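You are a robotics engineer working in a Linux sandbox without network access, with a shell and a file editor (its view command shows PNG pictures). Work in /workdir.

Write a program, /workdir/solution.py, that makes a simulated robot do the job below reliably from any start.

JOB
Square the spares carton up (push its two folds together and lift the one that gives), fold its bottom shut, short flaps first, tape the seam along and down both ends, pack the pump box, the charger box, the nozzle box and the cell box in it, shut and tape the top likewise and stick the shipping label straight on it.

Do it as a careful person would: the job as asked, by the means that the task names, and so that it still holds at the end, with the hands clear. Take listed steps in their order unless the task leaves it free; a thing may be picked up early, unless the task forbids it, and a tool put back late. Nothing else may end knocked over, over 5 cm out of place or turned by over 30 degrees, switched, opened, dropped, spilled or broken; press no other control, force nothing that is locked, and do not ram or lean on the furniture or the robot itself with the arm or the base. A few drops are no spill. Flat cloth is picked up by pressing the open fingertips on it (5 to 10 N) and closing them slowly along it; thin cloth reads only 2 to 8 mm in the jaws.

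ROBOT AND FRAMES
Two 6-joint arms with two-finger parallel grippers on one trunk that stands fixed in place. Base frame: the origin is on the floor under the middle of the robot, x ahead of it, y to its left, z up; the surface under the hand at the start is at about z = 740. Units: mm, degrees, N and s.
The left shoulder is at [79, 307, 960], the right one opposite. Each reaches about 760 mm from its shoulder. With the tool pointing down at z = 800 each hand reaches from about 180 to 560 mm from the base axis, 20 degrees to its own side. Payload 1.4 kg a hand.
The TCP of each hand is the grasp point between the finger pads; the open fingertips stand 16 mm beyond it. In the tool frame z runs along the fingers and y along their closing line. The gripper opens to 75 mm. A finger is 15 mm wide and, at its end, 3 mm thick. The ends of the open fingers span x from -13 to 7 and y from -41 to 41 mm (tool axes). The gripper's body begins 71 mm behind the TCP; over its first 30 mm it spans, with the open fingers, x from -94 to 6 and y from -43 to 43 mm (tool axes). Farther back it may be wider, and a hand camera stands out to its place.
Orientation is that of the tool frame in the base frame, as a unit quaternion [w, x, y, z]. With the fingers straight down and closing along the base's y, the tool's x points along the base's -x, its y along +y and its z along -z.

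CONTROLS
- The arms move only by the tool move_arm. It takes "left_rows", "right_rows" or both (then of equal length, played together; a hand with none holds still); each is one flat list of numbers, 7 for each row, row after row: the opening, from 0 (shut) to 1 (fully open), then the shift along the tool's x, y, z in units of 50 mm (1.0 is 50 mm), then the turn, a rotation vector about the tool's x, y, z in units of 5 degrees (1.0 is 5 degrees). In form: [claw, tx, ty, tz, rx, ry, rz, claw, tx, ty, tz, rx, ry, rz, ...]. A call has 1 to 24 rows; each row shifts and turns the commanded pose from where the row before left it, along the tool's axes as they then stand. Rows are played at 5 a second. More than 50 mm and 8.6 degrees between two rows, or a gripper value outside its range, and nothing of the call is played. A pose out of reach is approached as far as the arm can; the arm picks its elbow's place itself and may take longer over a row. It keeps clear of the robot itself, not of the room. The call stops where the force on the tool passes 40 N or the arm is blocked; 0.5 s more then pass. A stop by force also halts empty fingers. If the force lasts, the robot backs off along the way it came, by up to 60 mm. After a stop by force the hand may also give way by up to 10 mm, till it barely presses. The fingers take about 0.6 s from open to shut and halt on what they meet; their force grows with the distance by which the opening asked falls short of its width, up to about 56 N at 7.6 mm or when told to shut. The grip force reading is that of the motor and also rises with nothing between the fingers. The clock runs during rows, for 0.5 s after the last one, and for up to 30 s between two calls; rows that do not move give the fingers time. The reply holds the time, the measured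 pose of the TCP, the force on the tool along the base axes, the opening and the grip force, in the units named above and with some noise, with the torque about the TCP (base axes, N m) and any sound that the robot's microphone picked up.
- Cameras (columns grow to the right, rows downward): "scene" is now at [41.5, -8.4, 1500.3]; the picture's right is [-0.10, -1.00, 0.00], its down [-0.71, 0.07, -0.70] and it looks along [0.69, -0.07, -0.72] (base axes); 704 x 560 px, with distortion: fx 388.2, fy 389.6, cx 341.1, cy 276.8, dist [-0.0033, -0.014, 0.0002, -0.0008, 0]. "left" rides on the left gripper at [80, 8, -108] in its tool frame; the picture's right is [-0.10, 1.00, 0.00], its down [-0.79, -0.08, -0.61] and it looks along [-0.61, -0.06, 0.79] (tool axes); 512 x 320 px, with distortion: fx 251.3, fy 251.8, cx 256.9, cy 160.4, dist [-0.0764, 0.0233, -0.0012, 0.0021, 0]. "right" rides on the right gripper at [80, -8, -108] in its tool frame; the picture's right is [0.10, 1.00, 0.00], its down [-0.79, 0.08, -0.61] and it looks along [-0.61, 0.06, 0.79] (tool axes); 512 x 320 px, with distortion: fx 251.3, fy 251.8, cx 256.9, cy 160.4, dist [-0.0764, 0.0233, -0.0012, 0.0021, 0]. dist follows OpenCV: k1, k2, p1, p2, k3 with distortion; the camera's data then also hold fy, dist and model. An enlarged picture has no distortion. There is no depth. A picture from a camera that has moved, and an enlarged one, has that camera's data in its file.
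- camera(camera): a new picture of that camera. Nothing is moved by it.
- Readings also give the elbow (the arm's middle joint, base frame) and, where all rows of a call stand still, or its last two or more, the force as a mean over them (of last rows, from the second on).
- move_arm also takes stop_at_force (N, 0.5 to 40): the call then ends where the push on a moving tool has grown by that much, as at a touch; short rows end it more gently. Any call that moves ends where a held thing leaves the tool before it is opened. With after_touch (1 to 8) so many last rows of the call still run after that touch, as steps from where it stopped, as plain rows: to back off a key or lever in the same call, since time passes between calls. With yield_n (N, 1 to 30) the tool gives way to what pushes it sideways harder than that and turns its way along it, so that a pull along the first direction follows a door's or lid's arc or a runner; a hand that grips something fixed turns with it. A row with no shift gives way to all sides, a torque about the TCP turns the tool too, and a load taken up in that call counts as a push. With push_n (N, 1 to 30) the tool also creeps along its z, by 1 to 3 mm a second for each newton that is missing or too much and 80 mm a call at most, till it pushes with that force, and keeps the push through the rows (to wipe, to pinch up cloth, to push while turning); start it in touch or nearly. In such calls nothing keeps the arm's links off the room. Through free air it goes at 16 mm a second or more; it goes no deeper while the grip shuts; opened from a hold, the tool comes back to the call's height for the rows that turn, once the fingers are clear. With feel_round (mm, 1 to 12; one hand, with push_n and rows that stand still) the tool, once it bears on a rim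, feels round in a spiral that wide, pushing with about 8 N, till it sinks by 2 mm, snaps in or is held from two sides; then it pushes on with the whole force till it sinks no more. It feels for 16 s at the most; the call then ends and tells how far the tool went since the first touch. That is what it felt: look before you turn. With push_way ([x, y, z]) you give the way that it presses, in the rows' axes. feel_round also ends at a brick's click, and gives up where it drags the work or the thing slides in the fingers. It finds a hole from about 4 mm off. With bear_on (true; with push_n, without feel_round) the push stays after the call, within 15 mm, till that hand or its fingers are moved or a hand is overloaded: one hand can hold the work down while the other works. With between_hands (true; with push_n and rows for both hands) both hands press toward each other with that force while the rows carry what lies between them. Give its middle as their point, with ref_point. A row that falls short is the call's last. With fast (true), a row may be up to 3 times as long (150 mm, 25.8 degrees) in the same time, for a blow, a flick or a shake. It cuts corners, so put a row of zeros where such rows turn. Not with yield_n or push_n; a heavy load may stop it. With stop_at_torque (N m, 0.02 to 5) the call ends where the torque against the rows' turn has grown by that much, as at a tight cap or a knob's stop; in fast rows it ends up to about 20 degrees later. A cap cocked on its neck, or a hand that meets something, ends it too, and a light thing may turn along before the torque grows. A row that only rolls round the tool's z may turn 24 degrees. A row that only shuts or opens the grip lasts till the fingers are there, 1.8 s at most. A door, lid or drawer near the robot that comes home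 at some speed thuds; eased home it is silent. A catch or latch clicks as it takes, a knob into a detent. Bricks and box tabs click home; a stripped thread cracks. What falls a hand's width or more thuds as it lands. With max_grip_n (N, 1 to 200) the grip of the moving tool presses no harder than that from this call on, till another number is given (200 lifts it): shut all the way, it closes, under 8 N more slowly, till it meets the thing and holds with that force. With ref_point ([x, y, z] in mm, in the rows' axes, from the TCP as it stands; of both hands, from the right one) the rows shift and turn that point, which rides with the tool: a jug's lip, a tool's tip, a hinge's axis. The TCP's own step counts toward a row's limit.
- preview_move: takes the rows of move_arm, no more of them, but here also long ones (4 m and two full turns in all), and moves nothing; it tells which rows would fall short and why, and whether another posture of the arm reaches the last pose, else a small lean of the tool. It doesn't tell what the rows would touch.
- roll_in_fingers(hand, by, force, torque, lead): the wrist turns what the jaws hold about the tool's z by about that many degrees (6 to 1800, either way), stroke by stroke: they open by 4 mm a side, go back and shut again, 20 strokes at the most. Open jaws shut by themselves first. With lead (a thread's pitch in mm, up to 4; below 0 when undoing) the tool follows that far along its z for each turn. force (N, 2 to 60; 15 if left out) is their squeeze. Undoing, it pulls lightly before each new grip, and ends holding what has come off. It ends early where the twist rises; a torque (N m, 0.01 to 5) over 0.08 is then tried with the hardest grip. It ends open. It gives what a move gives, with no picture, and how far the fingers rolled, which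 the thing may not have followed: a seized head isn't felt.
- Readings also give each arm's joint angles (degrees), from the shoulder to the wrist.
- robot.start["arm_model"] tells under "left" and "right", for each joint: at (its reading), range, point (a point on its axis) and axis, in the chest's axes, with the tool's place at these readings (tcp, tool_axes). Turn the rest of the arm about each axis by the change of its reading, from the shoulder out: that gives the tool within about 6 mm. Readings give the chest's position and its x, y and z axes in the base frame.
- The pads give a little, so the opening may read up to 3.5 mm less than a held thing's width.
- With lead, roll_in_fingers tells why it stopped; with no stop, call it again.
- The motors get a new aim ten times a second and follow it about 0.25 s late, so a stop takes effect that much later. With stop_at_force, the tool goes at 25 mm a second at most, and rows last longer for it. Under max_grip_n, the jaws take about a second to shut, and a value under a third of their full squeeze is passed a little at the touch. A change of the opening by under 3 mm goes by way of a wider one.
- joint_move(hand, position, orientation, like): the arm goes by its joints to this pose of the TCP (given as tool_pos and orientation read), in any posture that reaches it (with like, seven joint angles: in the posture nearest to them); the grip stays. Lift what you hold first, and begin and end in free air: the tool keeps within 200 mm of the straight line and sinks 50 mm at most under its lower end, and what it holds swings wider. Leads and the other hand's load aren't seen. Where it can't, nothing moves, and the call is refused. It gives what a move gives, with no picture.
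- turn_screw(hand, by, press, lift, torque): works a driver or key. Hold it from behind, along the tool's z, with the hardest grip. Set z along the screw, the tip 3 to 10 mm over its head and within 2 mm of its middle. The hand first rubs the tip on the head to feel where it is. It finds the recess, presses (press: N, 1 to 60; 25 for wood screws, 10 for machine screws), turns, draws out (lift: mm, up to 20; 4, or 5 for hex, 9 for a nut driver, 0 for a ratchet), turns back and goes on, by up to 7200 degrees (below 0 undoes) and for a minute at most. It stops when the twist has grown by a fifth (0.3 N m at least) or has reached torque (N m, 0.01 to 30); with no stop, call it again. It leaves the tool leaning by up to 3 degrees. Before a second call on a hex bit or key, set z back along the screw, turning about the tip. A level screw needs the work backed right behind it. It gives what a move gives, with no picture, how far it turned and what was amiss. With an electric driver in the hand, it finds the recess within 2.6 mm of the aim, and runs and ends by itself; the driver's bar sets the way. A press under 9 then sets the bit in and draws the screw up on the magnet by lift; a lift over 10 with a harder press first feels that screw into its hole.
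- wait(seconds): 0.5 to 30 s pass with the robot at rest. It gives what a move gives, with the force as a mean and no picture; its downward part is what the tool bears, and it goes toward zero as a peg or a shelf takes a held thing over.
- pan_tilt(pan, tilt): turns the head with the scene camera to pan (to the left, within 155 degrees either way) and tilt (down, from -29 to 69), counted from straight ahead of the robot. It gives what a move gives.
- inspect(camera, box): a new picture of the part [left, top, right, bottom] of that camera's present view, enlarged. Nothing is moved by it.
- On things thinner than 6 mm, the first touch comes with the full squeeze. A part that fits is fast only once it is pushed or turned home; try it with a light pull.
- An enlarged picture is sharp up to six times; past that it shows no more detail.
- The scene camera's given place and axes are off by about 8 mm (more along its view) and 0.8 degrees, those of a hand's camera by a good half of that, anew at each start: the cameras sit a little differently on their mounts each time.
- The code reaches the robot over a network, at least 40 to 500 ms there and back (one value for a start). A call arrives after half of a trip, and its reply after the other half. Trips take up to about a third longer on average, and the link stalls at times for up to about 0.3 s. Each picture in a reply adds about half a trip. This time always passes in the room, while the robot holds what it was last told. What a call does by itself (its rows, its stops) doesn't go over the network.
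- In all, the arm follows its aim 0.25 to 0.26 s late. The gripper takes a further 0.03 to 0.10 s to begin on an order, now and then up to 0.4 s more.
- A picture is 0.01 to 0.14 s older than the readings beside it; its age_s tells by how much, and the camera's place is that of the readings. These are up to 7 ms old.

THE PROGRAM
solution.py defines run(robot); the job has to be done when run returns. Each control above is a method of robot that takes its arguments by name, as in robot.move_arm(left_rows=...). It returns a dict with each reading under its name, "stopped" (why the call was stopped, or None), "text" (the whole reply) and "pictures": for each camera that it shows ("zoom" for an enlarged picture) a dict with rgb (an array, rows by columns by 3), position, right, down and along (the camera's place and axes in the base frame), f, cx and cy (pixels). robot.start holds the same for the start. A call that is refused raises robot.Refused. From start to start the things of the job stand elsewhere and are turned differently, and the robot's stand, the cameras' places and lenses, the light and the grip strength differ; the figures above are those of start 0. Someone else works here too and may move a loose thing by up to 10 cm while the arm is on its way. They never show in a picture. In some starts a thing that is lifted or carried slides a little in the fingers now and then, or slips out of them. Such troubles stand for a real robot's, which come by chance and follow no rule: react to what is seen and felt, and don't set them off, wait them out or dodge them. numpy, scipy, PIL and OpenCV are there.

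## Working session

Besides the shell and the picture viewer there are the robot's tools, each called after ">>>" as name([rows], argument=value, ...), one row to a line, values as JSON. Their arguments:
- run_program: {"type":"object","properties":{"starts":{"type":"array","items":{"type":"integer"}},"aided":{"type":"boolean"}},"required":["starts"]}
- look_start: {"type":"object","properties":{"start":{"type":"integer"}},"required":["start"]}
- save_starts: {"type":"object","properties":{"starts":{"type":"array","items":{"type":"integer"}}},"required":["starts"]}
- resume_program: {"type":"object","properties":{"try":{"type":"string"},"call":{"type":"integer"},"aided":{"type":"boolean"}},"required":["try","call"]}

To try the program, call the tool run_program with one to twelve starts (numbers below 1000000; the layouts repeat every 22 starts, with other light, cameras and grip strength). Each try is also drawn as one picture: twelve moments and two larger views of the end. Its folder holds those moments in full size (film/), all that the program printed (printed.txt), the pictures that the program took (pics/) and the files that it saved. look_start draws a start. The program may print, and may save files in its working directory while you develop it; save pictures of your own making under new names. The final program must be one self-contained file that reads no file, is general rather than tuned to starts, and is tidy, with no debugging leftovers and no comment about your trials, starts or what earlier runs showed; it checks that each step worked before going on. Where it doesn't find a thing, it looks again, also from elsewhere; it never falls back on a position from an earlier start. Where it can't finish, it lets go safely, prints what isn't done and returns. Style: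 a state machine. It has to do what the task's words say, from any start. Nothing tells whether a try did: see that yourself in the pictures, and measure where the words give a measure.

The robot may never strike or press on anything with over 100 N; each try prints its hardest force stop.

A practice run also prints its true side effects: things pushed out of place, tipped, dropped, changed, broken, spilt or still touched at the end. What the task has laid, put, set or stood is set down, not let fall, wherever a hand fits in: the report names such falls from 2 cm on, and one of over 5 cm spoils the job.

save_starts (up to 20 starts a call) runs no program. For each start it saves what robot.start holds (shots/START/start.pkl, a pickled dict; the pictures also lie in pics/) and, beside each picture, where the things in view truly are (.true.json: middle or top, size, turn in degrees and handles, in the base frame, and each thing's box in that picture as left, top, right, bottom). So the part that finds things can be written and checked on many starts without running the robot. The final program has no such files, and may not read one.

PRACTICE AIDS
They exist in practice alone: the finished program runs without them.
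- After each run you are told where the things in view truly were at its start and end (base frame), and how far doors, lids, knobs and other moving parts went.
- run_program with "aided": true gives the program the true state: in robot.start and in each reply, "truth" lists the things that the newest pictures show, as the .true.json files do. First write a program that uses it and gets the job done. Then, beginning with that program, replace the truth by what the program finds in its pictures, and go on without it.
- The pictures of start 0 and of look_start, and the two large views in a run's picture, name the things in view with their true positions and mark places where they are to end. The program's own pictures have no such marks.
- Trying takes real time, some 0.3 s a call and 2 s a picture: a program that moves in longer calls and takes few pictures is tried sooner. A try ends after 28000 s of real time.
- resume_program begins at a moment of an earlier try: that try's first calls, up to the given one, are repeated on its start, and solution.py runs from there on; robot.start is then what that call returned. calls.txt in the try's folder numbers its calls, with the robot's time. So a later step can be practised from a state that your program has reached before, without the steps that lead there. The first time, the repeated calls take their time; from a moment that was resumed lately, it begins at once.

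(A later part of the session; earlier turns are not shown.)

```bash
cd /workdir; ls runs | tail -15; wc -l src/*; cat runs/105_start356/log.txt 2>/dev/null | head -150; ls runs/105_start356
```

```text
104_start340
104_start341
104_start349
105_start356
105_start357
105_start360
105_start364
105_start365
105_start366
105_start367
105_start368
105_start369
105_start370
105_start371
105_start373
   120 src/1_geom.py
   279 src/2_arm.py
   249 src/3_things.py
   136 src/4_body.py
   517 src/5_eyes.py
  1364 src/6_job.py
  2665 total
== start 0 == survey 6   table [ 523.1 -241.1   -1.2] [ 185.1 -703.1  523.1  206.9] shi(-18 -22 -0)   see tube [ 335.3 -176.1] yaw 9.8 ang 0.0 err [-11 -15  -1  -2] red(-16 -7 0) pum(-10 -16 -1) cha(-12 -22 -1) noz(-14 -19 -2) cel(-10 -19 -1)
== calibrate_in_air 9 ++++++1.0++++++0.5+++++++++0.9++0.6+++0.9+-+ cal 26 [-3.4 -8.  -6.7  0.1 -0.6  0.1]
== survey 157   table [ 535.7 -230.3   -1.4] [ 193.7 -696.3  535.7  221.7] shi(-3 -9 -0)   see tube [ 344.2 -166. ] yaw 10.0 ang 0.0 err [-2 -5 -1 -2]
red(-4 -2 0) pum(-1 -5 -1) cha(-2 -7 -1) noz(-3 -7 -1) cel(-1 -6 -1)
== calibrate_on_table 157 TTTTTTTT cal 33 [ -3.5 -14.9  -8.9  -0.4  -0.6   0.1] [-5.6  0.6 -0.3] [ 0.2 -0. ] [ 0.4 -0.   0.2 -1.7 -0.9  0.8] [ 0.5 -3.3 -3.9] [-0.2 -0.5] [-0.9  0.5  0.1  1.3 -0.2  0.6]
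== survey 259   table [ 533.5 -229.4   -1.6] [ 191.5 -697.4  533.5  222.6] shi(-4 -8 -1)   see tube [ 341.9 -165.7] yaw 10.0 ang 0.0 err [-4 -5 -1 -2]
red(-6 -3 1) pum(-3 -4 -1) cha(-3 -6 -0) noz(-4 -6 -1) cel(-2 -5 -1)
== square 259   see tube [ 341.9 -166. ] yaw 10.0 ang 0.0 err [-4 -5 -1 -2]
== pop_open 259   plan pop 34 l 0.67 (-42,46)-(-42,46) r 1.65 (57,38)-(57,38)
pop_open: the gun is in the way
== pop_open 290   plan pop 34 l 0.67 (-42,46)-(-42,46) r 1.89 (74,58)-(74,58)
== square 347 pum(-3 -4 -1) cel(-2 -4 -1)
cha(-3 -7 -0) noz(-4 -6 -1)   see tube [ 337.7 -150.2] yaw 12.6 ang 15.8 err [-3 -3  0 -2]
== raise_walls 347   plan raise_walls l 1.08 (-50,39)-(-63,29) r 0.00 (102,86)-(-77,66)
raise_walls: the nozzle is in the way
  plan ferry l 0.55 (22,59)-(0,59)
== raise_walls 384   plan raise_walls l 0.85 (-49,49)-(-62,29) r 0.00 (102,86)-(-77,66)
== square 440   see tube [ 355.3 -208.7] yaw 14.9 ang 56.5 err [-6 -6 -1  3]
== overbend 440   plan overbend l 0.60 (-68,39)-(-54,29) r 0.34 (61,21)-(64,39)
== square 512   see tube [ 363.6 -253.3] yaw 12.3 ang 93.5 err [-5 -4 -1  0]
== stand 512   see tube [ 363.5 -253. ] yaw 12.3 ang 93.2 err [-6 -4 -1  0]
  plan carry l 0.34 (-53,22)-(-93,5) r 1.76 (85,34)-(76,22)
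== fold_short 563   see carton [ 329.9 -169.2] yaw -0.7 l 3 r -1 f 0 n 0 err [-5  0 -1  3 -1  0  0]
  plan fold_pair l 0.06 (-88,8)-(-84,67) r 0.17 (60,21)-(74,52)
== fold_short 618   see carton [ 331.8 -170.7] yaw -1.3 l 69 r 64 f 0 n 0 err [-5 -1  0  0 -1  2  2]
== crease_short 618   see carton [ 331.6 -171. ] yaw -1.2 l 69 r 65 f 0 n 0 err [-5 -2  0  0  0  2  2]
  plan crease_short l 0.12 (-52,54)-(-52,54)
== crease_short 659   see carton [ 338.2 -175.7] yaw 2.5 l 91 r 64 f 0 n 0 err [-5 -5 -1 -2 -1  1  1]
  plan crease_short r 0.11 (55,54)-(55,54)
  !! stop 675.4 stopped in row 3 (right hand): the held thing left the tool; the commanded  [-0.7, 0.8, 0.5] [0.0, 0.9, -0.1]
  !! stop 676.9 stopped in row 3 (right hand): the held thing left the tool; the commanded  [-1.2, 0.6, 0.2] [-0.2, 0.8, 0.9]
  !! stop 678.4 stopped in row 3 (right hand): the held thing left the tool; the commanded  [0.5, -0.1, -0.6] [1.5, 1.2, 0.2]
  !! stop 679.9 stopped in row 3 (right hand): the held thing left the tool; the commanded  [0.0, 0.2, 0.5] [0.2, 1.2, 0.0]
  !! stop 681.2 stopped in row 4 (right hand): the held thing left the tool; the commanded  [0.3, 0.6, 0.2] [2.4, 0.0, 2.4]
== crease_short 699   see carton [ 338.5 -160.8] yaw 2.3 l 86 r 93 f 0 n 0 err [-5 -8 -1 -7 -1  1  1]
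== fold_long 699   see carton [ 337.5 -160.7] yaw 1.9 l 86 r 93 f -2 n 1 err [-6 -8 -1 -7 -1 -1  2]
  plan swivel_carton l 0.06 (-95,8)-(-95,8) r 0.05 (76,29)-(82,32)
== fold_long 745   see carton [ 335.8 -169. ] yaw 27.2 l 86 r 93 f -3 n 1 err [-7 -7 -1 -7  2 -2  2]
  plan fold_pair l 0.13 (-102,21)-(-75,58) r 0.07 (1,27)-(26,49)
== fold_long 811   see carton [ 337.  -168.8] yaw 26.2 l 86 r 93 f 53 n 48 err [-4 -5 -1 -7  2  0  0]
== fetch_gun 811 red(-7 -0 1) == tape 834   see carton [ 336.9 -169. ] yaw 26.3 l 86 r 93 f 53 n 49 err [-4 -5 -1 -7  2  1  1]
  gun seen-model roller [ 7.3  6.1 -2.2] rot [ 1.6 -1.7 -0.5] true-seen [ 6.7  2.6 -0.8]
  plan tape l 0.03 (-64,54)-(-64,54)
    roll -160 -50 -25 0 0 | 0 -159 -49 | F [-0.1  0.1 -0.1] sh 0 0 0 | ao -0 -0 -1  [265.0, -202.0, 876.0] y-6
    roll -160 -50 -25 0 0 | 1 -160 -49 | F [-0.8 -0.   0. ] sh 0 0 0 | ao -1 -0 -1  [265.0, -202.0, 876.0] y-6
    roll -132 -50 -25 5 0 | -0 -130 -47 | F [-0.3  5.2 -1.1] sh 0 1 0 | ao -1 -0 -2 rip [265.0, -202.0, 876.0] y-6
    roll -132 -50 -25 5 0 | 1 -131 -49 | F [-0.3  5.3 -1. ] sh 0 1 0 | ao -1 -0 -3  [265.0, -202.0, 876.0] y-6
    roll -132 -33 -25 5 0 | -1 -130 -39 | F [-1.8  4.4  1.1] sh 0 1 0 | ao -0 -0 -0  [265.0, -202.0, 876.0] y-6
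    roll -132 -16 -25 5 0 | -1 -130 -19 | F [-1.8  4.5  1.1] sh 0 2 0 | ao -0 -0 1 rip [265.0, -202.0, 876.0] y-6
    roll -140 -6 -25 0 0 | 1 -140 -5 | F [-0.9 -0.1  0.4] sh 0 2 0 | ao -1 0 1  [265.0, -202.0, 876.0] y-6
    roll -140 21 -22 0 0 | 1 -138 20 | F [-2.6 -0.8  1.1] sh 0 2 0 | ao -1 -0 1  [265.0, -202.0, 876.0] y-6
    roll -108 23 -8 0 0 | 2 -110 26 | F [-0.7 -0.   0.1] sh 0 2 0 | ao -2 1 -0  [265.0, -202.0, 876.0] y-6
    roll -108 11 0 0 -5 | -2 -104 12 | F [ 0.4 -0.1 -5.6] sh 0 2 1 | ao -1 0 -0 rip [265.0, -202.0, 876.0] y-6
    roll -108 11 0 0 -8 | -2 -105 11 | F [ 0.3 -0.  -7.7] sh 0 2 0 | ao 0 -1 -0  [265.0, -202.0, 876.0] y-6
    roll -80 11 0 0 -8 | 2 -94 11 | F [-0.2  0.9 -6.8] sh 0 2 0 | ao -1 5 -0 rip [265.0, -202.0, 876.0] y-6
    roll -50 11 0 0 -8 | 3 -58 11 | F [-0.9  1.1 -6.3] sh 0 2 0 | ao -2 10 -0 rip [265.0, -202.0, 876.0] y-6
  plan tape l 1.94 (-107,16)-(-107,16)
    roll -15 11 0 0 -8 | 1 -13 11 | F [-1.1  0.6 -6.3] sh 0 2 -0 | ao -3 10 -0 rip, rip [263.0, -203.0, 876.0] y-6
    roll 20 11 5 0 -8 | -0 22 11 | F [-1.   0.5 -6.6] sh 0 2 -0 | ao -3 9 -0 rip [263.0, -203.0, 876.0] y-6
    roll 55 11 15 0 -8 | -3 57 9 | F [-1.2  0.7 -6.4] sh 0 2 -0 | ao -1 9 -0 rip, rip [263.0, -203.0, 876.0] y-6
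    roll 85 11 29 0 -8 | -6 84 7 | F [-1.4  1.1 -5.8] sh 0 2 -1 | ao 2 10 -0 rip [263.0, -203.0, 876.0] y-6
    roll 105 11 41 0 -7 | -2 111 6 | F [-0.5  0.8 -5.5] sh 0 2 -2 | ao 3 8 -0 rip, rip [263.0, -203.0, 876.0] y-6
    roll 110 17 45 0 0 | 1 116 15 | F [-0.2  0.3  0.3] sh 0 2 -2 | ao 2 6 -0  [263.0, -203.0, 876.0] y-6
    roll 143 15 50 0 0 | 0 148 13 | F [1.8 0.  0.4] sh 0 2 -2 | ao 2 4 -0  [263.0, -203.0, 876.0] y-6
    roll 144 -19 53 0 0 | 2 148 -19 | F [ 0.4 -0.  -0.2] sh 0 2 -2 | ao 1 3 -1  [263.0, -203.0, 876.0] y-6
    roll 128 -19 53 -5 0 | 0 135 -22 | F [ 2.8 -6.3 -0.6] sh 0 6 -2 | ao 1 3 -1 rip [263.0, -203.0, 876.0] y-6
    roll 128 -19 53 -5 0 | -0 135 -21 | F [ 2.  -5.6 -0. ] sh 0 7 -2 | ao 1 3 -1  [263.0, -203.0, 876.0] y-6
    roll 128 -34 53 -5 0 | 1 135 -32 | F [ 0.1 -5.5 -0.8] sh 0 7 -2 | ao 1 3 -3 rip [263.0, -203.0, 876.0] y-6
    roll 128 -50 53 -5 0 | 1 136 -50 | F [ 0.  -5.5 -0.8] sh 0 7 -2 | ao 0 3 -4 rip [263.0, -203.0, 876.0] y-6
    roll 129 -50 45 -4 0 | -0 135 -53 | F [ 0.9 -4.  -0.3] sh 0 7 -2 | ao 0 3 -3  [263.0, -203.0, 876.0] y-6
    roll 131 -50 35 -3 0 | 3 140 -51 | F [-1.1 -2.9 -1.2] sh 0 8 -2 | ao -1 3 -4 snap [263.0, -203.0, 876.0] y-6
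    roll 134 -50 25 -2 0 | 3 145 -51 | F [-0.7 -1.8 -1.2] sh 0 8 -2 | ao -2 3 -5  [264.0, -203.0, 876.0] y-6
    roll 150 -44 30 0 0 | -2 160 -51 | F [-0.2  0.   0.3] sh 0 8 -2 | ao -1 2 -2  [264.0, -203.0, 876.0] y-6
    roll 170 0 30 0 0 | -1 180 -4 | F [-0.7  0.1  0.2] sh 0 8 -2 | ao -1 2 -1  [264.0, -203.0, 876.0] y-6
    roll 160 60 20 0 0 | 2 171 56 | F [-2.   0.3  0.7] sh 0 8 -2 | ao -2 0 -0  [264.0, -203.0, 876.0] y-6
== put_gun_down 942 == check_tape 977   see carton [ 337.8 -169.8] yaw 25.9 l 86 r 93 f 97 n 96 err [-3 -6 -1 -7  2  6  6]
  tape [37.8 36.4 35.5 34.7 31. ]
== lay_down 977   see carton [ 337.6 -170.2] yaw 26.5 l 90 r 90 f 90 n 90 err [-3 -7  0 -2 -1  0  0]
  plan swivel_carton l 0.03 (-70,18)-(-70,18) r 0.06 (71,29)-(71,29)
== lay_down 1012   see carton [ 330.8 -169.1] yaw -4.2 l 90 r 90 f 90 n 90 err [-5 -6  0 -2 -1  0  0]
  plan carry l 0.12 (-90,6)-(-101,7) r 0.43 (76,18)-(83,22)
== square 1062   see tube [ 329.  -169.8] yaw 0.8 ang 90.5 err [-4 -6  0  0]
== stand 1062   see tube [ 328.9 -169.1] yaw 0.7 ang 90.2 err [-4 -5  0  0]
  plan carry l 0.96 (-71,16)-(-111,22) r 0.31 (76,18)-(79,20)
stand: the cell is in the way
  plan ferry l 0.77 (135,89)-(138,89)
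== stand 1093   see tube [ 329.  -169.6] yaw 0.7 ang 90.4 err [-4 -6  0  0]
  plan carry l 0.51 (-71,16)-(-105,16) r 0.32 (76,18)-(79,20)
== pack 1143   see carton [ 331.9 -169.9] yaw 1.1 l 0 r 0 f 0 n 0 err [-6 -6 -1 -1  0 -1  0]
pum(-3 -4 -1)   plan ferry l 0.31 (-69,59)-(-119,59)
== pack 1174   see carton [ 331.9 -169.7] yaw 1.0 l 0 r 0 f 0 n 0 err [-6 -6 -1 -1  0 -1  0]
pum(-3 -5 -1)   plan in r 0.82 (1,77)-(1,77)
== centre_pump 1222   see carton [ 332.1 -169.8] yaw 1.1 l 0 r 0 f 0 n 0 err [-6 -6 -1 -1  0 -1  0]
  packed pum(-5 -5 -1)
  plan in r 0.84 (1,77)-(1,77)
== centre_pump 1265   see carton [ 332.  -170.2] yaw 1.1 l 0 r 0 f 0 n 0 err [-6 -6 -1 -1  0 -1  0]
  packed pum(-4 -5 0)
== make_room 1265   see carton [ 332.2 -169.9] yaw 1.1 l 0 r 0 f 0 n 0 err [-6 -6 -1 -1  0 -1  0]
  plan in r 1.32 (1,88)-(1,88)
== pack 1308   see carton [ 332.7 -169.9] yaw 0.8 l 0 r 0 f 0 n 0 err [-6 -6 -1 -1  0 -1  0]
cha(-3 -6 -1)   plan ferry l 0.03 (-158,89)-(155,89)
== pack 1341   see carton [ 332.7 -170.2] yaw 0.9 l 0 r 0 f 0 n 0 err [-6 -6 -1 -1  0 -1  0]
cha(-3 -5 -1)   plan in r 1.36 (0,88)-(0,88)
== make_room 1391   see carton [ 332.1 -169.8] yaw 1.4 l 0 r 0 f 0 n 0 err [-6 -6 -1 -1  0 -1  0]
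  plan in r 0.83 (1,76)-(1,76)
== pack 1430   see carton [ 332.3 -170.2] yaw 1.0 l 0 r 0 f 0 n 0 err [-6 -5 -1 -1  0 -1  0]
noz(-3 -7 0)   plan ferry l 0.23 (1,59)-(-30,59)
== pack 1459   see carton [ 332.5 -170.3] yaw 1.0 l 0 r 0 f 0 n 0 err [-6 -5 -1 -1  0 -1  0]
noz(-2 -4 -0)   plan in r 0.95 (0,79)-(0,79)
== pack 1508   see carton [ 332.3 -169.9] yaw 1.1 l 0 r 0 f 0 n 0 err [-6 -5 -1 -1  0 -1  0]
cel(-1 -4 -0)
  plan ferry l 0.03 (-153,89)-(154,89)
== pack 1537   see carton [ 332.4 -169.9] yaw 1.0 l 0 r 0 f 0 n 0 err [-6 -5 -1 -1  0 -1  0]
cel(-2 -4 -1)
  plan in r 0.82 (1,79)-(1,79)
== pack 1588 == fold_short 1588   see carton [ 332.2 -167.7] yaw 0.7 l 5 r -2 f 0 n 0 err [-6 -3 -1  4 -2 -1  0]
  plan fold_pair l 0.06 (-89,16)-(-84,67) r 0.13 (74,21)-(74,52)
== fold_short 1645   see carton [ 332.7 -169.4] yaw 1.2 l 66 r 76 f 0 n 0 err [-6 -5 -1 -2 15 -1  0]
== crease_short 1645   see carton [ 332.6 -169.3] yaw 1.2 l 75 r 86 f 0 n 0 err [-6 -5 -1  7 25 -1  0]
  plan crease_short l 0.12 (-51,54)-(-51,54)
== crease_short 1686   see carton [ 332.2 -174.2] yaw 2.1 l 85 r 96 f 0 n 0 err [-6 -6  0 -7 36 -1  0]
== fold_long 1686   see carton [ 331.3 -174.2] yaw 2.0 l 85 r 96 f -1 n 2 err [-7 -6  0 -7 36 -1  2]
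  plan swivel_carton l 0.34 (-90,36)-(-79,48) r 0.08 (88,34)-(81,32)
== fold_long 1736   see carton [ 333.9 -168.3] yaw 23.6 l 85 r 96 f -1 n 3 err [-6 -6  0 -7 36 -1  2]
  plan fold_pair l 0.12 (-106,27)-(-84,67) r 0.19 (-1,36)-(47,58)
== fold_long 1799   see carton [ 334.5 -168.4] yaw 24.4 l 85 r 96 f -0 n 4 err [-7 -7 -1 -7 35 -2  2]
  plan fold_pair l 0.11 (-105,27)-(-84,67) r 0.18 (-2,36)-(46,58)
== fold_long 1865   see carton [ 333.9 -167.3] yaw 25.9 l 85 r 96 f -0 n 4 err [-7 -6 -1 -7 35 -2  2]
  plan fold_pair l 0.10 (-105,27)-(-83,67) r 0.18 (62,24)-(70,39)
== fold_long 1933   see carton [ 337.8 -163.5] yaw 25.1 l 85 r 96 f -0 n 4 err [-7 -6 -1 -7 35 -2  2]
  plan fold_pair l 0.11 (-105,27)-(-83,67) r 0.18 (-1,36)-(47,58)
== fold_long 1999   see carton [ 335.8 -163.9] yaw 26.6 l 85 r 96 f -0 n 4 err [-7 -6 -1 -7 35 -2  2]
  plan fold_pair l 0.10 (-105,27)-(-83,67) r 0.17 (62,24)-(71,39)
a long flap catches on a short one
  see carton [ 339.7 -160.5] yaw 26.4 l 85 r 96 f -0 n 3 err [-7 -6 -1 -7 35 -2  2]
  plan swivel_carton l 0.05 (-91,14)-(-91,14) r 0.06 (84,34)-(84,34)
== crease_short 2104   see carton [ 340.6 -166.3] yaw -0.3 l 76 r 62 f -0 n 3 err [ -7  -5   0 -15   1  -2   2]
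  plan crease_short l 0.11 (-53,54)-(-53,54)
== crease_short 2142   see carton [ 341.8 -165.1] yaw 1.1 l 86 r 61 f -0 n 3 err [-7 -6  0 -8  1 -2  2]
  plan crease_short r 0.10 (55,54)-(55,54)
== crease_short 2176   see carton [ 342.2 -158.8] yaw -0.0 l 86 r 92 f -0 n 3 err [-7 -4 -1 -7 -2 -2  2]
== fold_long 2176   see carton [ 342.6 -158.8] yaw 0.0 l 86 r 92 f 0 n 3 err [-7 -4 -1 -7 -2 -1  2]
  plan swivel_carton l 0.28 (-107,14)-(-109,21) r 0.11 (76,42)-(82,32)
== fold_long 2225   see carton [ 339.3 -169.4] yaw 24.1 l 86 r 92 f 0 n 3 err [-7 -6 -1 -7 -1 -1  2]
  plan fold_pair l 0.12 (-105,27)-(-83,67) r 0.19 (-2,36)-(46,58)
== fold_long 2293   see carton [ 340.4 -168.5] yaw 24.0 l 86 r 92 f 51 n 53 err [-6 -5 -1 -7 -1  0  2]
== fetch_gun 2293 red(-8 0 1) == tape 2317   see carton [ 340.7 -168.7] yaw 24.0 l 86 r 92 f 51 n 53 err [-6 -5 -1 -7 -1  0  2]
tape: the gun has slid in the hand
== put_gun_down 2340 == check_tape 2352   see carton [ 340.7 -168.7] yaw 24.0 l 86 r 92 f 51 n 53 err [-6 -5 -1 -7 -1  0  1]
  tape [ -0.2  -2.3 -13.5  -0.4   0.7]
calls.txt
film
film.png
log.txt
pics
printed.txt
solution.py
states.pkl
```

```bash
cd /workdir; tail -n +151 runs/105_start356/log.txt | cut -c1-220; sed -n 1,140p src/6_job.py
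```

```text
the seam is not taped all along
too many fold_long
# ---------------------------------------------------------------------------------------------- the job

PARKED = vec(-75, -25, 140, 0, 90, 0)  # both arms stand aside like this, out of the head camera's way
TABLE = Block(vec(600, 0, TABLE_Z - 40), EYE, vec(430, 1200, 40))
ROOMY = 6.0  # a plan that costs more than this is not tried
TAPING_YAW = 33.0  # how the carton is turned for taping it
SELF_GUARD = 36.0  # how much farther the robot itself keeps a forearm from the other hand
MOST_VISITS = 25
CREASE_HEIGHTS = (8.5, 7.0, 9.5, 5.5)  # of the right fingertip over the table, when its corner meets the crease
RUN_UP = {"left": 0.0, "right": 32.0}  # from where each fingertip is set down to where it squeezes the flat carton
FOLD_SHARES = (0, 0.1, 0.21, 0.34, 0.5, 0.67, 0.84, 1)
STEPS = ("square the carton up", "fold the bottom shut", "tape the bottom", "pack the boxes", "fold the top shut",
         "tape the top", "stick the label on")
AFTER_TROUBLE = {"pop_open": "square", "raise_walls": "square", "overbend": "square", "tape": "put_gun_down"}
Held = namedtuple("Held", "name grip origin")

# Where each box is set down: how far across the carton, and on what height. The first two are then pushed to
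# the walls, where the hand itself is too wide to set them.
LANES = {"pump": (10, 0), "charger": (-22, 0), "nozzle": (5, -2), "cell": (5, 26)}
WRIST_LANE = -26.0  # the hand leans so that the wrist keeps to this lane, with its motor short of the far flap
LABEL_ASIDE = 43.0  # from the seam
PINCH = 17.0  # how much of the label lies between the fingers

# The roller's way over the carton: its place along the seam and above the top, the gun's forward tilt,
# and the roller's push along the seam and upward.
IN_SIGHT = [(-160, 80, 10, 0, 0)]
AT_THE_START = [(-160, -50, -25, 0, 0)]
UP_THE_END = [(-132, up, -25, 5.2, 0) for up in (-50, -50, -33, -16)]
ON_TO_THE_TOP = [(-140, -6, -25, 0, 0), (-140, 21, -22, 0, 0), (-108, 23, -8, 0, 0), (-108, 11, 0, 0, -5),
                 (-108, 11, 0, 0, -7.5), (-80, 11, 0, 0, -7.5), (-50, 11, 0, 0, -7.5)]
ALONG_THE_TOP = [(-15, 11, 0, 0, -7.5), (20, 11, 5, 0, -7.5), (55, 11, 15, 0, -7.5), (85, 11, 29, 0, -7.5),
                 (105, 11, 41, 0, -7)]
OVER_THE_END = [(110, 17, 45, 0, 0), (143, 15, 50, 0, 0), (144, -19, 53, 0, 0)]
DOWN_THE_END = [(128, up, 53, -5.2, 0) for up in (-19, -19, -34, -50)]
CUTTING = [(129, -50, 45, -4, 0), (131, -50, 35, -3, 0), (134, -50, 25, -2, 0)]
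OFF_THE_END = [(150, -44, 30, 0, 0), (170, 0, 30, 0, 0), (160, 60, 20, 0, 0)]


class Roller:
    """Takes the gun's roller over a carton, and learns on the way where that really is."""

    def __init__(self, body, carton, grip=TAPING_GRIP):
        self.body, self.arm, self.carton, self.grip = body, body.right, carton, grip
        self.shift = np.zeros(3)  # from where the carton is seen to where it is felt, in its own axes
        self.aim_off = np.zeros(3)  # what makes up for the arm's sag and friction

    def path(self, stations):
        """The arm's joints for some stations, without and with the push."""
        arm, carton, free, pressing = self.arm, self.carton, [], []
        for along, up, tilt, *push in stations:
            axes = taping_axes(carton.along, tilt)
            roller = carton.top + carton.axes @ (vec(0, along, up) + self.shift + self.aim_off)
            free.append(arm.joints(*self.grip.tool_pose(roller - axes @ ROLLER, axes)))
            pressing.append(free[-1] + arm.give(free[-1], roller, carton.axes @ vec(0, *push)))
        return np.array(free), np.array(pressing)

    def go(self, stations):
        """Goes through stations; tells whether tape was heard being laid."""
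        self.body.sounds, touches = "", 0
        for station in stations:
            free, pressing = self.path([station])
            self.body.move({self.arm: self.arm.bearing(free) + pressing - free}, pace=8.0, settle=1)
            centre, axes = self.grip.thing_pose(*self.arm.pose())
            miss = (centre + axes @ ROLLER - self.carton.top) @ self.carton.axes - vec(0, *station[:2]) - self.shift
            pushing = np.sign(vec(0, *station[3:]))
            touches += pushing.any()
            if miss @ pushing < 18:  # else it has run over an edge
                self.shift += (0.8 if touches < 3 else 0.25) * miss * np.abs(pushing)
            self.aim_off -= 0.5 * miss.clip(-12, 12) * (pushing == 0)
            self.trace(station)
            if np.abs(miss * (pushing == 0)).max() > 28:
                raise Trouble("the gun is held up")
        return "rip" in self.body.sounds

    def trace(self, station):
        pass


class InTheWay(Trouble):
    """The gun or a box lies where the hands, given as balls, have to go."""

    def __init__(self, name, balls):
        super().__init__(f"the {name} is in the way")
        self.name, self.balls = name, balls


class Job:
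    """The state machine: each state does one step and names the next."""

    def __init__(self, robot):
        self.body = Body(robot)
        self.left, self.right = self.body.arms
        self.eyes = Eyes(self.body)
        self.carton = self.gun_home = self.label = self.leaflet = self.table = self.spot = None
        self.lying = {}  # the gun and the boxes, as long as they lie on the table
        self.lost = set()  # those of them that have to be looked for anew
        self.packed = {}
        self.label_slant = 0.0  # how the fingers are turned on the label
        self.held = {}  # for each hand that holds something
        self.rest = dict.fromkeys(self.body.arms, PARKED)
        self.to_do = list(STEPS)
        self.visits = Counter()
        self.mishaps = (Trouble, robot.Refused, ValueError, IndexError)  # the last two: a search has come up empty

    def run(self):
        state = self.start
        while state:
            state = self.step(state)

    def step(self, state):
        """Runs one state. After trouble the hands come clear and the state looks and tries again."""
        name = state.__name__
        self.visits[name] += 1
        if self.visits[name] > MOST_VISITS:
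            return self.give_up()
        try:
            if self.lying and state != self.survey:
                self.look_round()
                self.lay_leftovers()
            try:
                return state()
            except InTheWay as trouble:
                print(f"{name}: {trouble}")
                self.make_way(trouble.name, trouble.balls)
                return state
        except self.mishaps as trouble:
            print(f"{name}: {trouble}")
            self.come_clear()
            return getattr(self, AFTER_TROUBLE.get(name, name))

    def done(self, step):
        self.to_do = list(STEPS[STEPS.index(step) + 1:])

    def give_up(self):
        """Lays down what the hands hold and tells what is left undone."""
        for arm, held in list(self.held.items()):
            try:
                self.lay(arm, held.origin, check=False)
            except self.mishaps as trouble:
                print(f"the {held.name} is still in the {arm.name} hand: {trouble}")
```

```bash
cd /workdir; sed -n 640,900p src/6_job.py
```

```text
                                (HALF_HEIGHT + FLAP * result.stilts, HALF_HEIGHT + FLAP))
        if plans[self.right].cost > 2.3 and tube.foot[1] < self.spot[1] + 15 and self.visits["shove_left"] < 4:
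            return self.shove_left
        self.carry(plans, result)
        return self.pack if tube.shut else self.fold_short

    def shove_left(self):
        """Pushes the lying carton to the left, low down and short of its middle, which also turns it a little."""
        tube, arm, room = self.carton, self.right, self.room()
        tubes = [tube.bent(tube.angle, -far) for far in (0, 20, 40)]
        touches = [Touch(moved.on_wall(-1, 22)[0] - tube.ahead * 25, tube.along, tube.along * 0.6, room + moved.blocks())
                   for moved in tubes]
        plans = {arm: arm.plan(touches)}
        self.engage(plans)
        self.play(plans)
        self.carton = tubes[-1]
        self.let_go({arm: -tube.along})
        self.park()
        return self.stand

    def lay_down(self):
        """Rolls the taped bottom away from the robot, which is half of turning the carton over."""
        carton = self.look_at("carton")
        if abs(carton.yaw - self.carry_yaw()) > 8:
            self.swivel_carton(self.carry_yaw())
            return self.lay_down
        result = Tube(*self.spot, self.carry_yaw(), 90, shut=True)
        self.carry(self.plan_carry((carton.centre, carton.yaw), (result.middle(), result.yaw), (0, 90),
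                                    (HALF_HEIGHT + FLAP, HALF_HEIGHT)), result)
        return self.square

    def fetch_back(self, leeway=45):
        """Lifts the standing carton back to its spot if it has strayed from that; tells whether it has."""
        carton = self.carton
        if np.linalg.norm(carton.centre[:2] - self.spot) < leeway or self.visits["fetching the carton back"] >= 6:
            return False
        self.visits["fetching the carton back"] += 1
        if abs(carton.yaw - self.carry_yaw()) > 12:
            self.swivel_carton(self.carry_yaw())
        else:
            result = carton.moved(*self.spot, self.carry_yaw())
            self.carry(self.plan_carry((carton.centre, carton.yaw), (result.centre, result.yaw), (0, 0),
                                       (carton.centre[2] - TABLE_Z, HALF_HEIGHT + FLAP)), result)
        return True

    def fold_pair(self, sides, up, moment, angle):
        """Folds two facing flaps inward together, so that their pushes cancel; tells whether neither was caught.

        A flap that is ahead of the other is the weaker one, so it is pushed nearer its hinge.
        """
        carton, room = self.carton, self.room()
        sides = dict(zip(self.body.arms, sides))
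        least = min(carton.flaps[side] for side in sides.values())
        ups = {side: max(38, up - 0.6 * (carton.flaps[side] - least)) for side in sides.values()}

        def plan(aside):
            touches = {arm: [] for arm in sides}
            for share in FOLD_SHARES:
                bent = carton.folded(**{side: carton.flaps[side] + (angle - carton.flaps[side]) * share for side in ups})
                for arm, side in sides.items():
                    point, into = bent.on_flap(side, ups[side], aside)
                    force = into * moment / ups[side] * 1000 * min(1, 0.15 + share * 4)
                    touches[arm].append(Touch(point, into, force, room + bent.blocks()))
            return self.pair(touches[self.left], touches[self.right]), aside

        plans, _ = roomiest(plan, zip((0, 30, -30)))
        self.engage(plans)
        self.carton = carton.folded(**{side: max(carton.flaps[side], 0.6 * angle) for side in ups})
        done, caught = self.press_along(plans)
        if FOLD_SHARES[done] == 1:
            self.body.wait(5)
        self.body.move({arm: plan.free[done // 2:done + 1][::-1] for arm, plan in plans.items()}, pace=10.0)
        self.carton = carton.folded(**{side: max(carton.flaps[side], 0.6 * angle * FOLD_SHARES[done]) for side in ups})
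        self.let_go({arm: -plan.touches[done // 2].into for arm, plan in plans.items()})
        self.park()
        return not caught

    def press_along(self, plans):
        """Plays touches, pushing harder where a fingertip lags and bringing it back where it slides.

        Tells the last touch that was tried, and whether a fingertip was held up there.
        """
        extra, aim_off = dict.fromkeys(plans, 0.0), dict.fromkeys(plans, np.zeros(3))
        for k in range(1, len(plans[self.left].free)):
            for _ in range(4):
                aims, lags, slides = {}, [], []
                for arm, plan in plans.items():
                    touch = plan.touches[k]
                    give = arm.give(plan.free[k], touch.point, touch.force + touch.into * extra[arm])
                    aims[arm] = arm.nudged(plan.free[k], aim_off[arm]) + arm.bearable(give, 12)
                try:
                    self.body.move(aims, pace=8.0)
                except Trouble:
                    return k, True
                for arm, plan in plans.items():
                    miss, into = arm.tip(plan.free[k]) - arm.tip(), plan.touches[k].into
                    slide = miss - into * (miss @ into)
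                    extra[arm] = np.clip(extra[arm] + miss @ into / 5, -3, 6)
                    aim_off[arm] = (aim_off[arm] + 0.7 * slide).clip(-22, 22)
                    lags.append(miss @ into)
                    slides.append(np.linalg.norm(slide))
                self.trace("fold", k, *lags, *slides)
                if max(lags) < 6 and max(slides) < 6:
                    break
            if max(lags) > 15 or max(slides) > 18:
                break
        return k, max(lags) > 15

    def fold_short(self):
        carton = self.look_at("carton", SHORT_FLAPS)
        if self.fetch_back():
            return self.fold_short
        if min(carton.flaps[side] for side in SHORT_FLAPS) < 45:
            self.fold_pair(SHORT_FLAPS, 60, 0.22, 110)
            return self.fold_short
        return self.crease_short

    def crease_short(self):
        """Pinches a short flap against its wall, far past shut, so that it springs back to shut."""
        carton = self.look_at("carton", SHORT_FLAPS)
        springy = [(arm, side) for arm, side in zip(self.body.arms, SHORT_FLAPS) if carton.flaps[side] < 82]
        if not springy:
            return self.fold_long
        arm, side = springy[0]
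        middle, out, half = carton.hinge(side)
        choices = []
        for lean, forward, sign in itertools.product((15, 20, 25, 30), range(-60, 61, 10), (1, -1)):
            c, s = cos_sin(lean)
            closing = -out * c + UP * s
            choices.append(tool_axes(turn(closing, forward) @ (-out * s - UP * c), closing * sign))
        first = min(carton.flaps[side], 85)
        stages = [(first, 58, 75), ((first + 107) / 2, 58, 70), (107, 55, 62), (125, 51, 50), (137, 47, 40),
                  (152, 42, 24)]
        best = None
        for aside, sign in itertools.product((0, 25, 45), (1, -1)):
            touches = []
            for angle, up, opening in stages:
                bent = carton.folded(**{side: angle})
                blocks = self.room() + [block for block, name in zip(bent.blocks(), list(SIDES) * 2) if name != side]
                touches.append(Touch(bent.on_flap(side, up, aside)[0], -UP, -UP * 3, blocks, opening, sign, ANYHOW))
            plan = arm.plan(touches, np.array(choices[sign < 0::2]), swivel=0)
            if best is None or plan.cost + aside / 200 < best[0]:
                best = plan.cost + aside / 200, plan
        plan = best[1]
        self.engage({arm: plan})
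        self.play({arm: plan}, pace=6.0)
        self.body.wait(6)
        for k in (3, 1):
            arm.opening = plan.touches[k].opening
            self.body.move({arm: plan.free[k]}, pace=8.0)
        self.carton = carton.folded(**{side: 90})
        self.body.move({arm: arm.shifted(arm.told, -arm.pose(plan.free[0])[1][:, 2] * 50)})
        self.park(arm)
        return self.crease_short

    def fold_long(self):
        """Turns the carton to where both hands have room for taping, and folds the long flaps."""
        carton = self.look_at("carton", LONG_FLAPS)
        if self.fetch_back():
            return self.fold_long
        cost = self.plan_taping(carton)[0]
        if cost > 2:
            yaws = np.arange(22, 44, 2.0)
            costs = [min(self.plan_taping(carton.moved(*self.swivel_goal(), yaw))[0], 20) for yaw in yaws]
            best = 1 + np.convolve(costs, (1, 2, 1), "valid").argmin()
            if costs[best] > 4 and self.fetch_back(15):
                return self.fold_long
            if abs(yaws[best] - carton.yaw) > (3 if cost < 5 else 0.5) + self.visits["fold_long"] / 6:
                self.swivel_carton(yaws[best])
                return self.fold_long
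        if min(carton.flaps[side] for side in LONG_FLAPS) < 38:
            caught = not self.fold_pair(LONG_FLAPS, 64, 0.52, 84)
            self.visits["catching a long flap"] += caught
            if not caught or self.visits["catching a long flap"] % 2:
                return self.fold_long
            print("a long flap catches on a short one")
            self.look_at("carton", LONG_FLAPS)
            self.swivel_carton(self.carry_yaw())
            self.carton = self.carton.folded(**dict.fromkeys(SHORT_FLAPS, 66))
            return self.crease_short
        self.done("fold the bottom shut" if carton.stilts else "fold the top shut")
        return self.fetch_gun

    def swivel_goal(self):
        """As near its spot as the carton gets by being pushed lengthwise."""
        centre, along = self.carton.centre[:2], self.carton.along[:2]
        return centre + along * np.clip((self.spot - centre) @ along, -50, 50)

    def swivel_carton(self, yaw):
        """Turns the carton on the table by pushing its end walls near opposite corners."""
        carton, room, touches = self.carton, self.room(), {self.left: [], self.right: []}
        shift, yaw = self.swivel_goal() - carton.centre[:2], yaw + np.clip((yaw - carton.yaw) / 8, -3, 3)
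        for share in np.linspace(0, 1, 4):
            moved = carton.moved(*(carton.centre[:2] + shift * share), carton.yaw + (yaw - carton.yaw) * share)
            for arm in touches:
                into = -moved.along * arm.side
                point = moved.centre - into * (HALF_LENGTH + CARD / 2) + UP * 22
                point -= moved.across * arm.side * math.copysign(52, yaw - carton.yaw)
                touches[arm].append(Touch(point, into, into * 0.3, room + moved.blocks()))
        plans = self.pair(touches[self.left], touches[self.right])
        self.need_floor(moved)
        self.engage(plans)
        self.play(plans)
        self.carton = moved
        self.let_go({arm: moved.along * arm.side for arm in plans})
        self.park()

    # ---- taking things up and putting them down

    def grip_cost(self, arm, name, thing, grip):
        """How tight it is to take or lay a thing there (or at each of many places) with that grip."""
        q = arm.joints(*grip.tool_pose(thing.centre, thing.axes))
        both = np.array([q, arm.shifted(q, UP * 50)])
        return arm.cost(both, both, self.room(name) + self.carton.blocks(), opening=grip.width + 26).max(0)

    def take(self, arm, name, grip):
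        thing = self.lying[name]
        q = arm.joints(*grip.tool_pose(thing.centre, thing.axes))
        arm.opening = arm.width = grip.width + 26
        self.approach(arm, arm.shifted(q, UP * 50))
        self.body.trim(arm, q)
        self.close_on(arm, Held(name, grip, thing))
        del self.lying[name]
        if name == "gun":
            self.gun_home = self.gun_home or thing
        self.rest[arm] = arm.shifted(q, UP * 25)
        self.body.move({arm: arm.bearing(self.rest[arm])}, pace=8.0)

    def close_on(self, arm, held):
        opening = arm.opening
        self.body.grip(arm, 0.0, 200 if held.name == "gun" else 35)
        self.trace("grip", held.name, arm.width)
        if not -4.5 < arm.width - held.grip.width < 3:
            self.body.grip(arm, opening)
            self.lost.update({held.name} & set(self.lying))
            raise Trouble(f"the {held.name} is not between the fingers")
        self.held[arm], arm.load = held, held.grip.load

    def forget(self, arm):
        self.rest[arm], arm.load = PARKED, NO_LOAD
        return self.held.pop(arm)

    def release(self, arm, play):
        self.body.grip(arm, self.forget(arm).grip.width + play)

    def lay(self, arm, place, check=True):
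        """Sets what a hand holds down on the table."""
        name, grip, _ = self.held[arm]
        q = arm.joints(*grip.tool_pose(place.centre, place.axes))
        (self.approach if check else self.travel)(arm, arm.shifted(q, UP * 25))
        self.trace("load", name)
        self.body.move({arm: [arm.bearing(q), arm.shifted(q, -UP * 3)]}, pace=5.0)
        self.release(arm, 26)
        self.lying[name] = place
        self.body.move({arm: arm.shifted(q, UP * 50)})

    # ---- packing

    def pack(self):
        """Puts the next box into the carton; the left hand brings it nearer first if need be."""
        name = next((name for name in BOX_SIZES if name not in self.packed), None)
```

```bash
cd /workdir; sed -n 1140,1364p src/6_job.py
```

```text
    def gun_rest(self):
        """A place near its own, clear of the carton, where the hand can take the gun either way round."""
        home, room, options = self.gun_home or self.lying["gun"], self.room("gun")[1:] + self.carton.blocks(), []
        avoid, roll = vec(*self.carton.middle()[:2], TABLE_Z, 200)[None], home.centre + home.axes @ ROLL
        for dx, dy, yaw in itertools.product(range(-120, 21, 20), range(-20, 81, 25), range(30, 101, 10)):
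            gun = Gun(*(roll + vec(dx, dy, 0) - yawed(yaw) @ ROLL)[:2], yaw)
            balls = placed(GUN_BALLS, gun.centre, gun.axes)
            gap = min(gaps_to_blocks(balls, room).min(), gaps_to_balls(balls, avoid).min())
            cost = self.gun_cost(gun, TAPING_GRIP) + math.exp(min(10, (15 - gap) / 15))
            options.append((cost + abs(yaw - home.yaw) / 400 - dx / 1000, gun))
        return min(options, key=lambda option: option[0])[1]

    def move_gun(self, goal):
        """Lifts the gun a little and lays it elsewhere."""
        if self.right not in self.held:
            costs = [self.gun_cost(self.lying["gun"], grip) + self.gun_cost(goal, grip) for grip in CARRYING_GRIPS]
            if min(costs) > 2 * ROOMY:
                self.lost.add("gun")
                raise Trouble("the gun is out of reach")
            self.take(self.right, "gun", CARRYING_GRIPS[np.argmin(costs)])
        self.lay(self.right, goal)
        self.park()

    def fetch_gun(self):
        """Takes the gun with the hand's camera toward the roll; it is turned first if the wrist can't do that."""
        if self.right in self.held:
            return self.tape
        if self.gun_cost(self.look_at("gun"), TAPING_GRIP) < 1.5:
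            self.take(self.right, "gun", TAPING_GRIP)
            return self.tape
        self.move_gun(self.gun_rest())
        return self.fetch_gun

    def tape(self):
        """The left hand holds the flaps shut while the roller goes up one end, along the seam and down the other."""
        left, right, body = self.left, self.right, self.body
        if right not in self.held:
            return self.fetch_gun
        self.park(left)
        carton = self.look_at("carton", LONG_FLAPS)
        _, steps = self.plan_taping(carton)
        self.need_room({left: steps["anchor"]})
        self.travel(right, Roller(body, carton).path(IN_SIGHT)[0][0])
        grip = self.eyes.grip_on_gun(right)
        self.trace("gun", grip)
        self.engage({left: steps["hold"]})
        self.play({left: steps["hold"]})
        carton = self.carton = carton.folded(far=90, near=90)
        if left.tip()[2] > carton.top[2] + 14:
            raise Trouble("the long flaps are not held shut")
        roller = Roller(body, carton, grip)
        self.travel(right, roller.path(AT_THE_START)[0][0])
        roller.go(AT_THE_START * 2)
        if not roller.go(UP_THE_END):
            raise Trouble("the tape has not taken hold")
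        roller.go(ON_TO_THE_TOP)
        left.opening = FULL_OPENING
        self.let_go({left: UP})
        self.engage({left: steps["anchor"]})
        self.play({left: steps["anchor"]})
        roller.go(ALONG_THE_TOP)
        roller.go(OVER_THE_END + DOWN_THE_END + CUTTING + OFF_THE_END)
        self.let_go({left: UP})
        return self.put_gun_down

    def put_gun_down(self):
        self.park(self.left)
        if self.right in self.held:
            self.move_gun(self.gun_rest())
        return self.check_tape

    def check_tape(self):
        """A seam that is not taped from end to end and down the end in sight gets another strip."""
        carton = self.look_at("carton", LONG_FLAPS)
        if not self.eyes.taped(carton):
            print("the seam is not taped all along")
            return self.fold_long
        self.carton = carton.folded(**dict.fromkeys(SIDES, 90))
        self.done("tape the bottom" if carton.stilts else "tape the top")
        return self.lay_down if carton.stilts else self.put_gun_back

    def put_gun_back(self):
        gun, home = self.look_at("gun"), self.gun_home
        if np.linalg.norm(gun.centre - home.centre) < 25 and abs(wrap(gun.yaw - home.yaw)) < 12:
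            return self.fetch_label
        self.move_gun(home)
        return self.put_gun_back

    def plan_taping(self, carton):
        """The cost of taping a carton that stands so, and the left hand's plans for it."""
        shut = carton.folded(**dict.fromkeys(SIDES, 90))
        room, held, self.right.load = self.room("gun"), self.right.load, TAPING_GRIP.load
        cost, swept = 0.0, {}
        for name, stations in (("hold", IN_SIGHT + AT_THE_START + UP_THE_END + ON_TO_THE_TOP),
                               ("anchor", ALONG_THE_TOP + OVER_THE_END + DOWN_THE_END + CUTTING)):
            free, pressing = Roller(self.body, carton).path(stations)
            as_drawn = gaps_to_blocks(Arm("right").balls(pressing, 22)[0], TRUNK[1:]).min()  # the robot's own guard
            cost += self.right.cost(free, pressing, room, opening=22).max() + math.exp(min((8 - as_drawn) / 6, 4))
            swept[name] = np.vstack([thinned(self.right.balls(free, 22)[0]),
                                     thinned(self.right.balls(free, 22, False)[0]) + vec(0, 0, 0, SELF_GUARD)])
        self.right.load = held
        blocks = room + shut.blocks()
        hold = [Touch(carton.top + carton.along * 75 + UP * up, -UP, -(UP + carton.along / 6) * force, blocks, opening)
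                for up, force, opening in ((60, 0, 75), (30, 7, 72), (0, 16, 62))]
        leans = itertools.product(range(-56, 57, 7), (-1, 1))
        choices = np.array([tool_axes(turn(carton.across, lean) @ -UP, carton.across * sign) for lean, sign in leans])
        steps = {"hold": self.left.plan(hold, choices, [swept["hold"]] * 3, swivel=0)}
        for along, across in ((72, 54), (80, 66), (98, 73)):
            point = carton.top + carton.along * along + carton.across * across
            anchor = [Touch(point, -UP, carton.along * 2 - UP * 17, blocks)]
            plan = self.left.plan(anchor, None, [swept["anchor"]])
            if "anchor" not in steps or plan.cost + along / 80 - 0.7 < steps["anchor"].cost:
                steps["anchor"] = plan
        return cost + total_cost(steps), steps

    # ---- the label

    def fetch_label(self):
        """Pinches the end of the label that stands out from the feeder, and draws the label off."""
        arm, room = self.left, self.room() + self.carton.blocks()
        label = self.label = self.eyes.label(self.label)
        inward = label.axes[:, 0]
        tip = label.centre - inward * (LABEL_SIZE[0] / 2 - PINCH)
        options = []
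        for pitch, slant, side in itertools.product((6, 12, 18, 24), (0, -10, -20), (1, -1)):
            axes = turn(label.axes[:, 1], pitch) @ tool_axes(yawed(slant) @ inward, UP * side)
            back, up = vec(45, 25, 0, 10, 40, 100, 100), vec(0, 0, 0, 3, 12, 30, 100)
            way = arm.joints(tip - axes @ FINGERTIP - back[:, None] * inward + up[:, None] * UP, axes)
            cost = arm.cost(way, way, room, opening=24).max()
            options.append((cost + abs(pitch - 12) / 50 + abs(slant) / 50, slant, way))
        cost, self.label_slant, way = min(options, key=lambda option: option[0])
        self.note("label", {arm: Plan(way, way, (), cost)})
        if cost > ROOMY:
            raise Trouble("the label is out of reach")
        arm.opening = arm.width = 24.0
        self.travel(arm, way[0])
        self.body.trim(arm, way[1])
        self.body.trim(arm, way[2])
        self.body.grip(arm, 0.0, 20)
        self.body.move({arm: way[3:6]}, pace=5.0)
        self.body.move({arm: way[6]})
        self.rest[arm] = arm.told
        if self.eyes.still_there(label):
            self.rest[arm] = PARKED
            raise Trouble("the label has stayed on the feeder")
        return self.stick_label

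    def stick_label(self):
        """Lays the label on from its free end; the right hand holds that down while the left one draws off."""
        left, right, body = self.left, self.right, self.body
        carton = self.look_at("carton")
        forward, free, blocks = -carton.along, LABEL_SIZE[0] - PINCH, self.room() + carton.blocks()
        heights = vec(95, 70, 62, 54, 45, 35, 25, 16, 10)
        slack = np.minimum(24, free - np.sqrt(free ** 2 - heights ** 2))
        axes = turn(np.cross(UP, forward), 24) @ tool_axes(yawed(self.label_slant) @ forward,
                                                           UP * np.sign(left.pose()[1][2, 1]))

        def plan(aside):
            tip = carton.top + carton.across * aside - forward * (LABEL_SIZE[0] / 2 - PINCH)
            way = left.joints(tip + heights[:, None] * UP + slack[:, None] * forward - axes @ FINGERTIP, axes)
            hold = [Touch(tip + forward * 70, -UP, -UP * 7, blocks)]
            return {left: Plan(way, way, (), left.cost(way[:-2], way[:-2], blocks).max()),
                    right: right.plan(hold, None, [thinned(left.balls(way[-1])[0])])}, way

        plans, way = roomiest(plan, zip((LABEL_ASIDE, -LABEL_ASIDE)))
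        self.note("stick", plans)
        del plans[left]
        left.load = Load(string_of_balls(FINGERTIP, FINGERTIP + vec(0, -np.sign(axes[2, 1]) * 35, 70), 3, 30), 0, 0 * UP)
        self.travel(left, way[0])
        left.load = NO_LOAD
        body.move({left: left.shifted(way[1:], body.trim(left, way[0]))}, pace=4.0)
        self.engage(plans)
        self.play(plans)
        self.rest[left] = PARKED
        body.grip(left, 8.0)
        body.move({left: left.shifted(left.told, -forward * 45)}, pace=4.0)
        self.let_go({left: UP, right: UP})
        self.park()
        return self.press_label

    def press_label(self):
        """Dabs the label down from end to end with the open fingertips."""
        arm, carton = self.right, self.look_at("carton")
        label = self.eyes.stuck_label(carton)
        blocks = self.room() + carton.blocks()
        touches = [Touch(label.centre + label.axes[:, 0] * along, -UP, -UP * 8, blocks, 40.0)
                   for along in np.linspace(-49, 49, 8)]
        leans = itertools.product(range(-30, 31, 10), (-1, 1))
        choices = np.array([tool_axes(turn(carton.across, lean) @ -UP, carton.across * sign) for lean, sign in leans])
        plan = arm.plan(touches, choices, swivel=10)
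        self.engage({arm: plan})
        for free, pressing in zip(plan.free, plan.pressing):
            above = arm.shifted(free, UP * 9)
            self.body.move({arm: [above, pressing]}, pace=8.0, settle=3)
            self.trace("dab")
            self.body.move({arm: above}, pace=10.0, settle=1)
        self.let_go({arm: UP})
        self.park()
        return self.check_label

    def check_label(self):
        carton = self.look_at("carton")
        skew = wrap(heading(self.eyes.stuck_label(carton).axes[:, 0]) - heading(carton.along), 180)
        print("The job is done." if abs(skew) < 5 else f"Not done: the label is {abs(skew):.0f} degrees askew.")

    def trace(self, *words):
        pass


def total_cost(plans):
    return sum(plan.cost for plan in plans.values())


def roomiest(plan, variants):
    """Plans variants until one is roomy, else takes the best; plan gives the hands' plans first."""
    tried = []
    for variant in variants:
        tried.append(plan(*variant))
        if total_cost(tried[-1][0]) < 1:
            break
    return min(tried, key=lambda result: total_cost(result[0]))


def run(robot):
    Job(robot).run()
```

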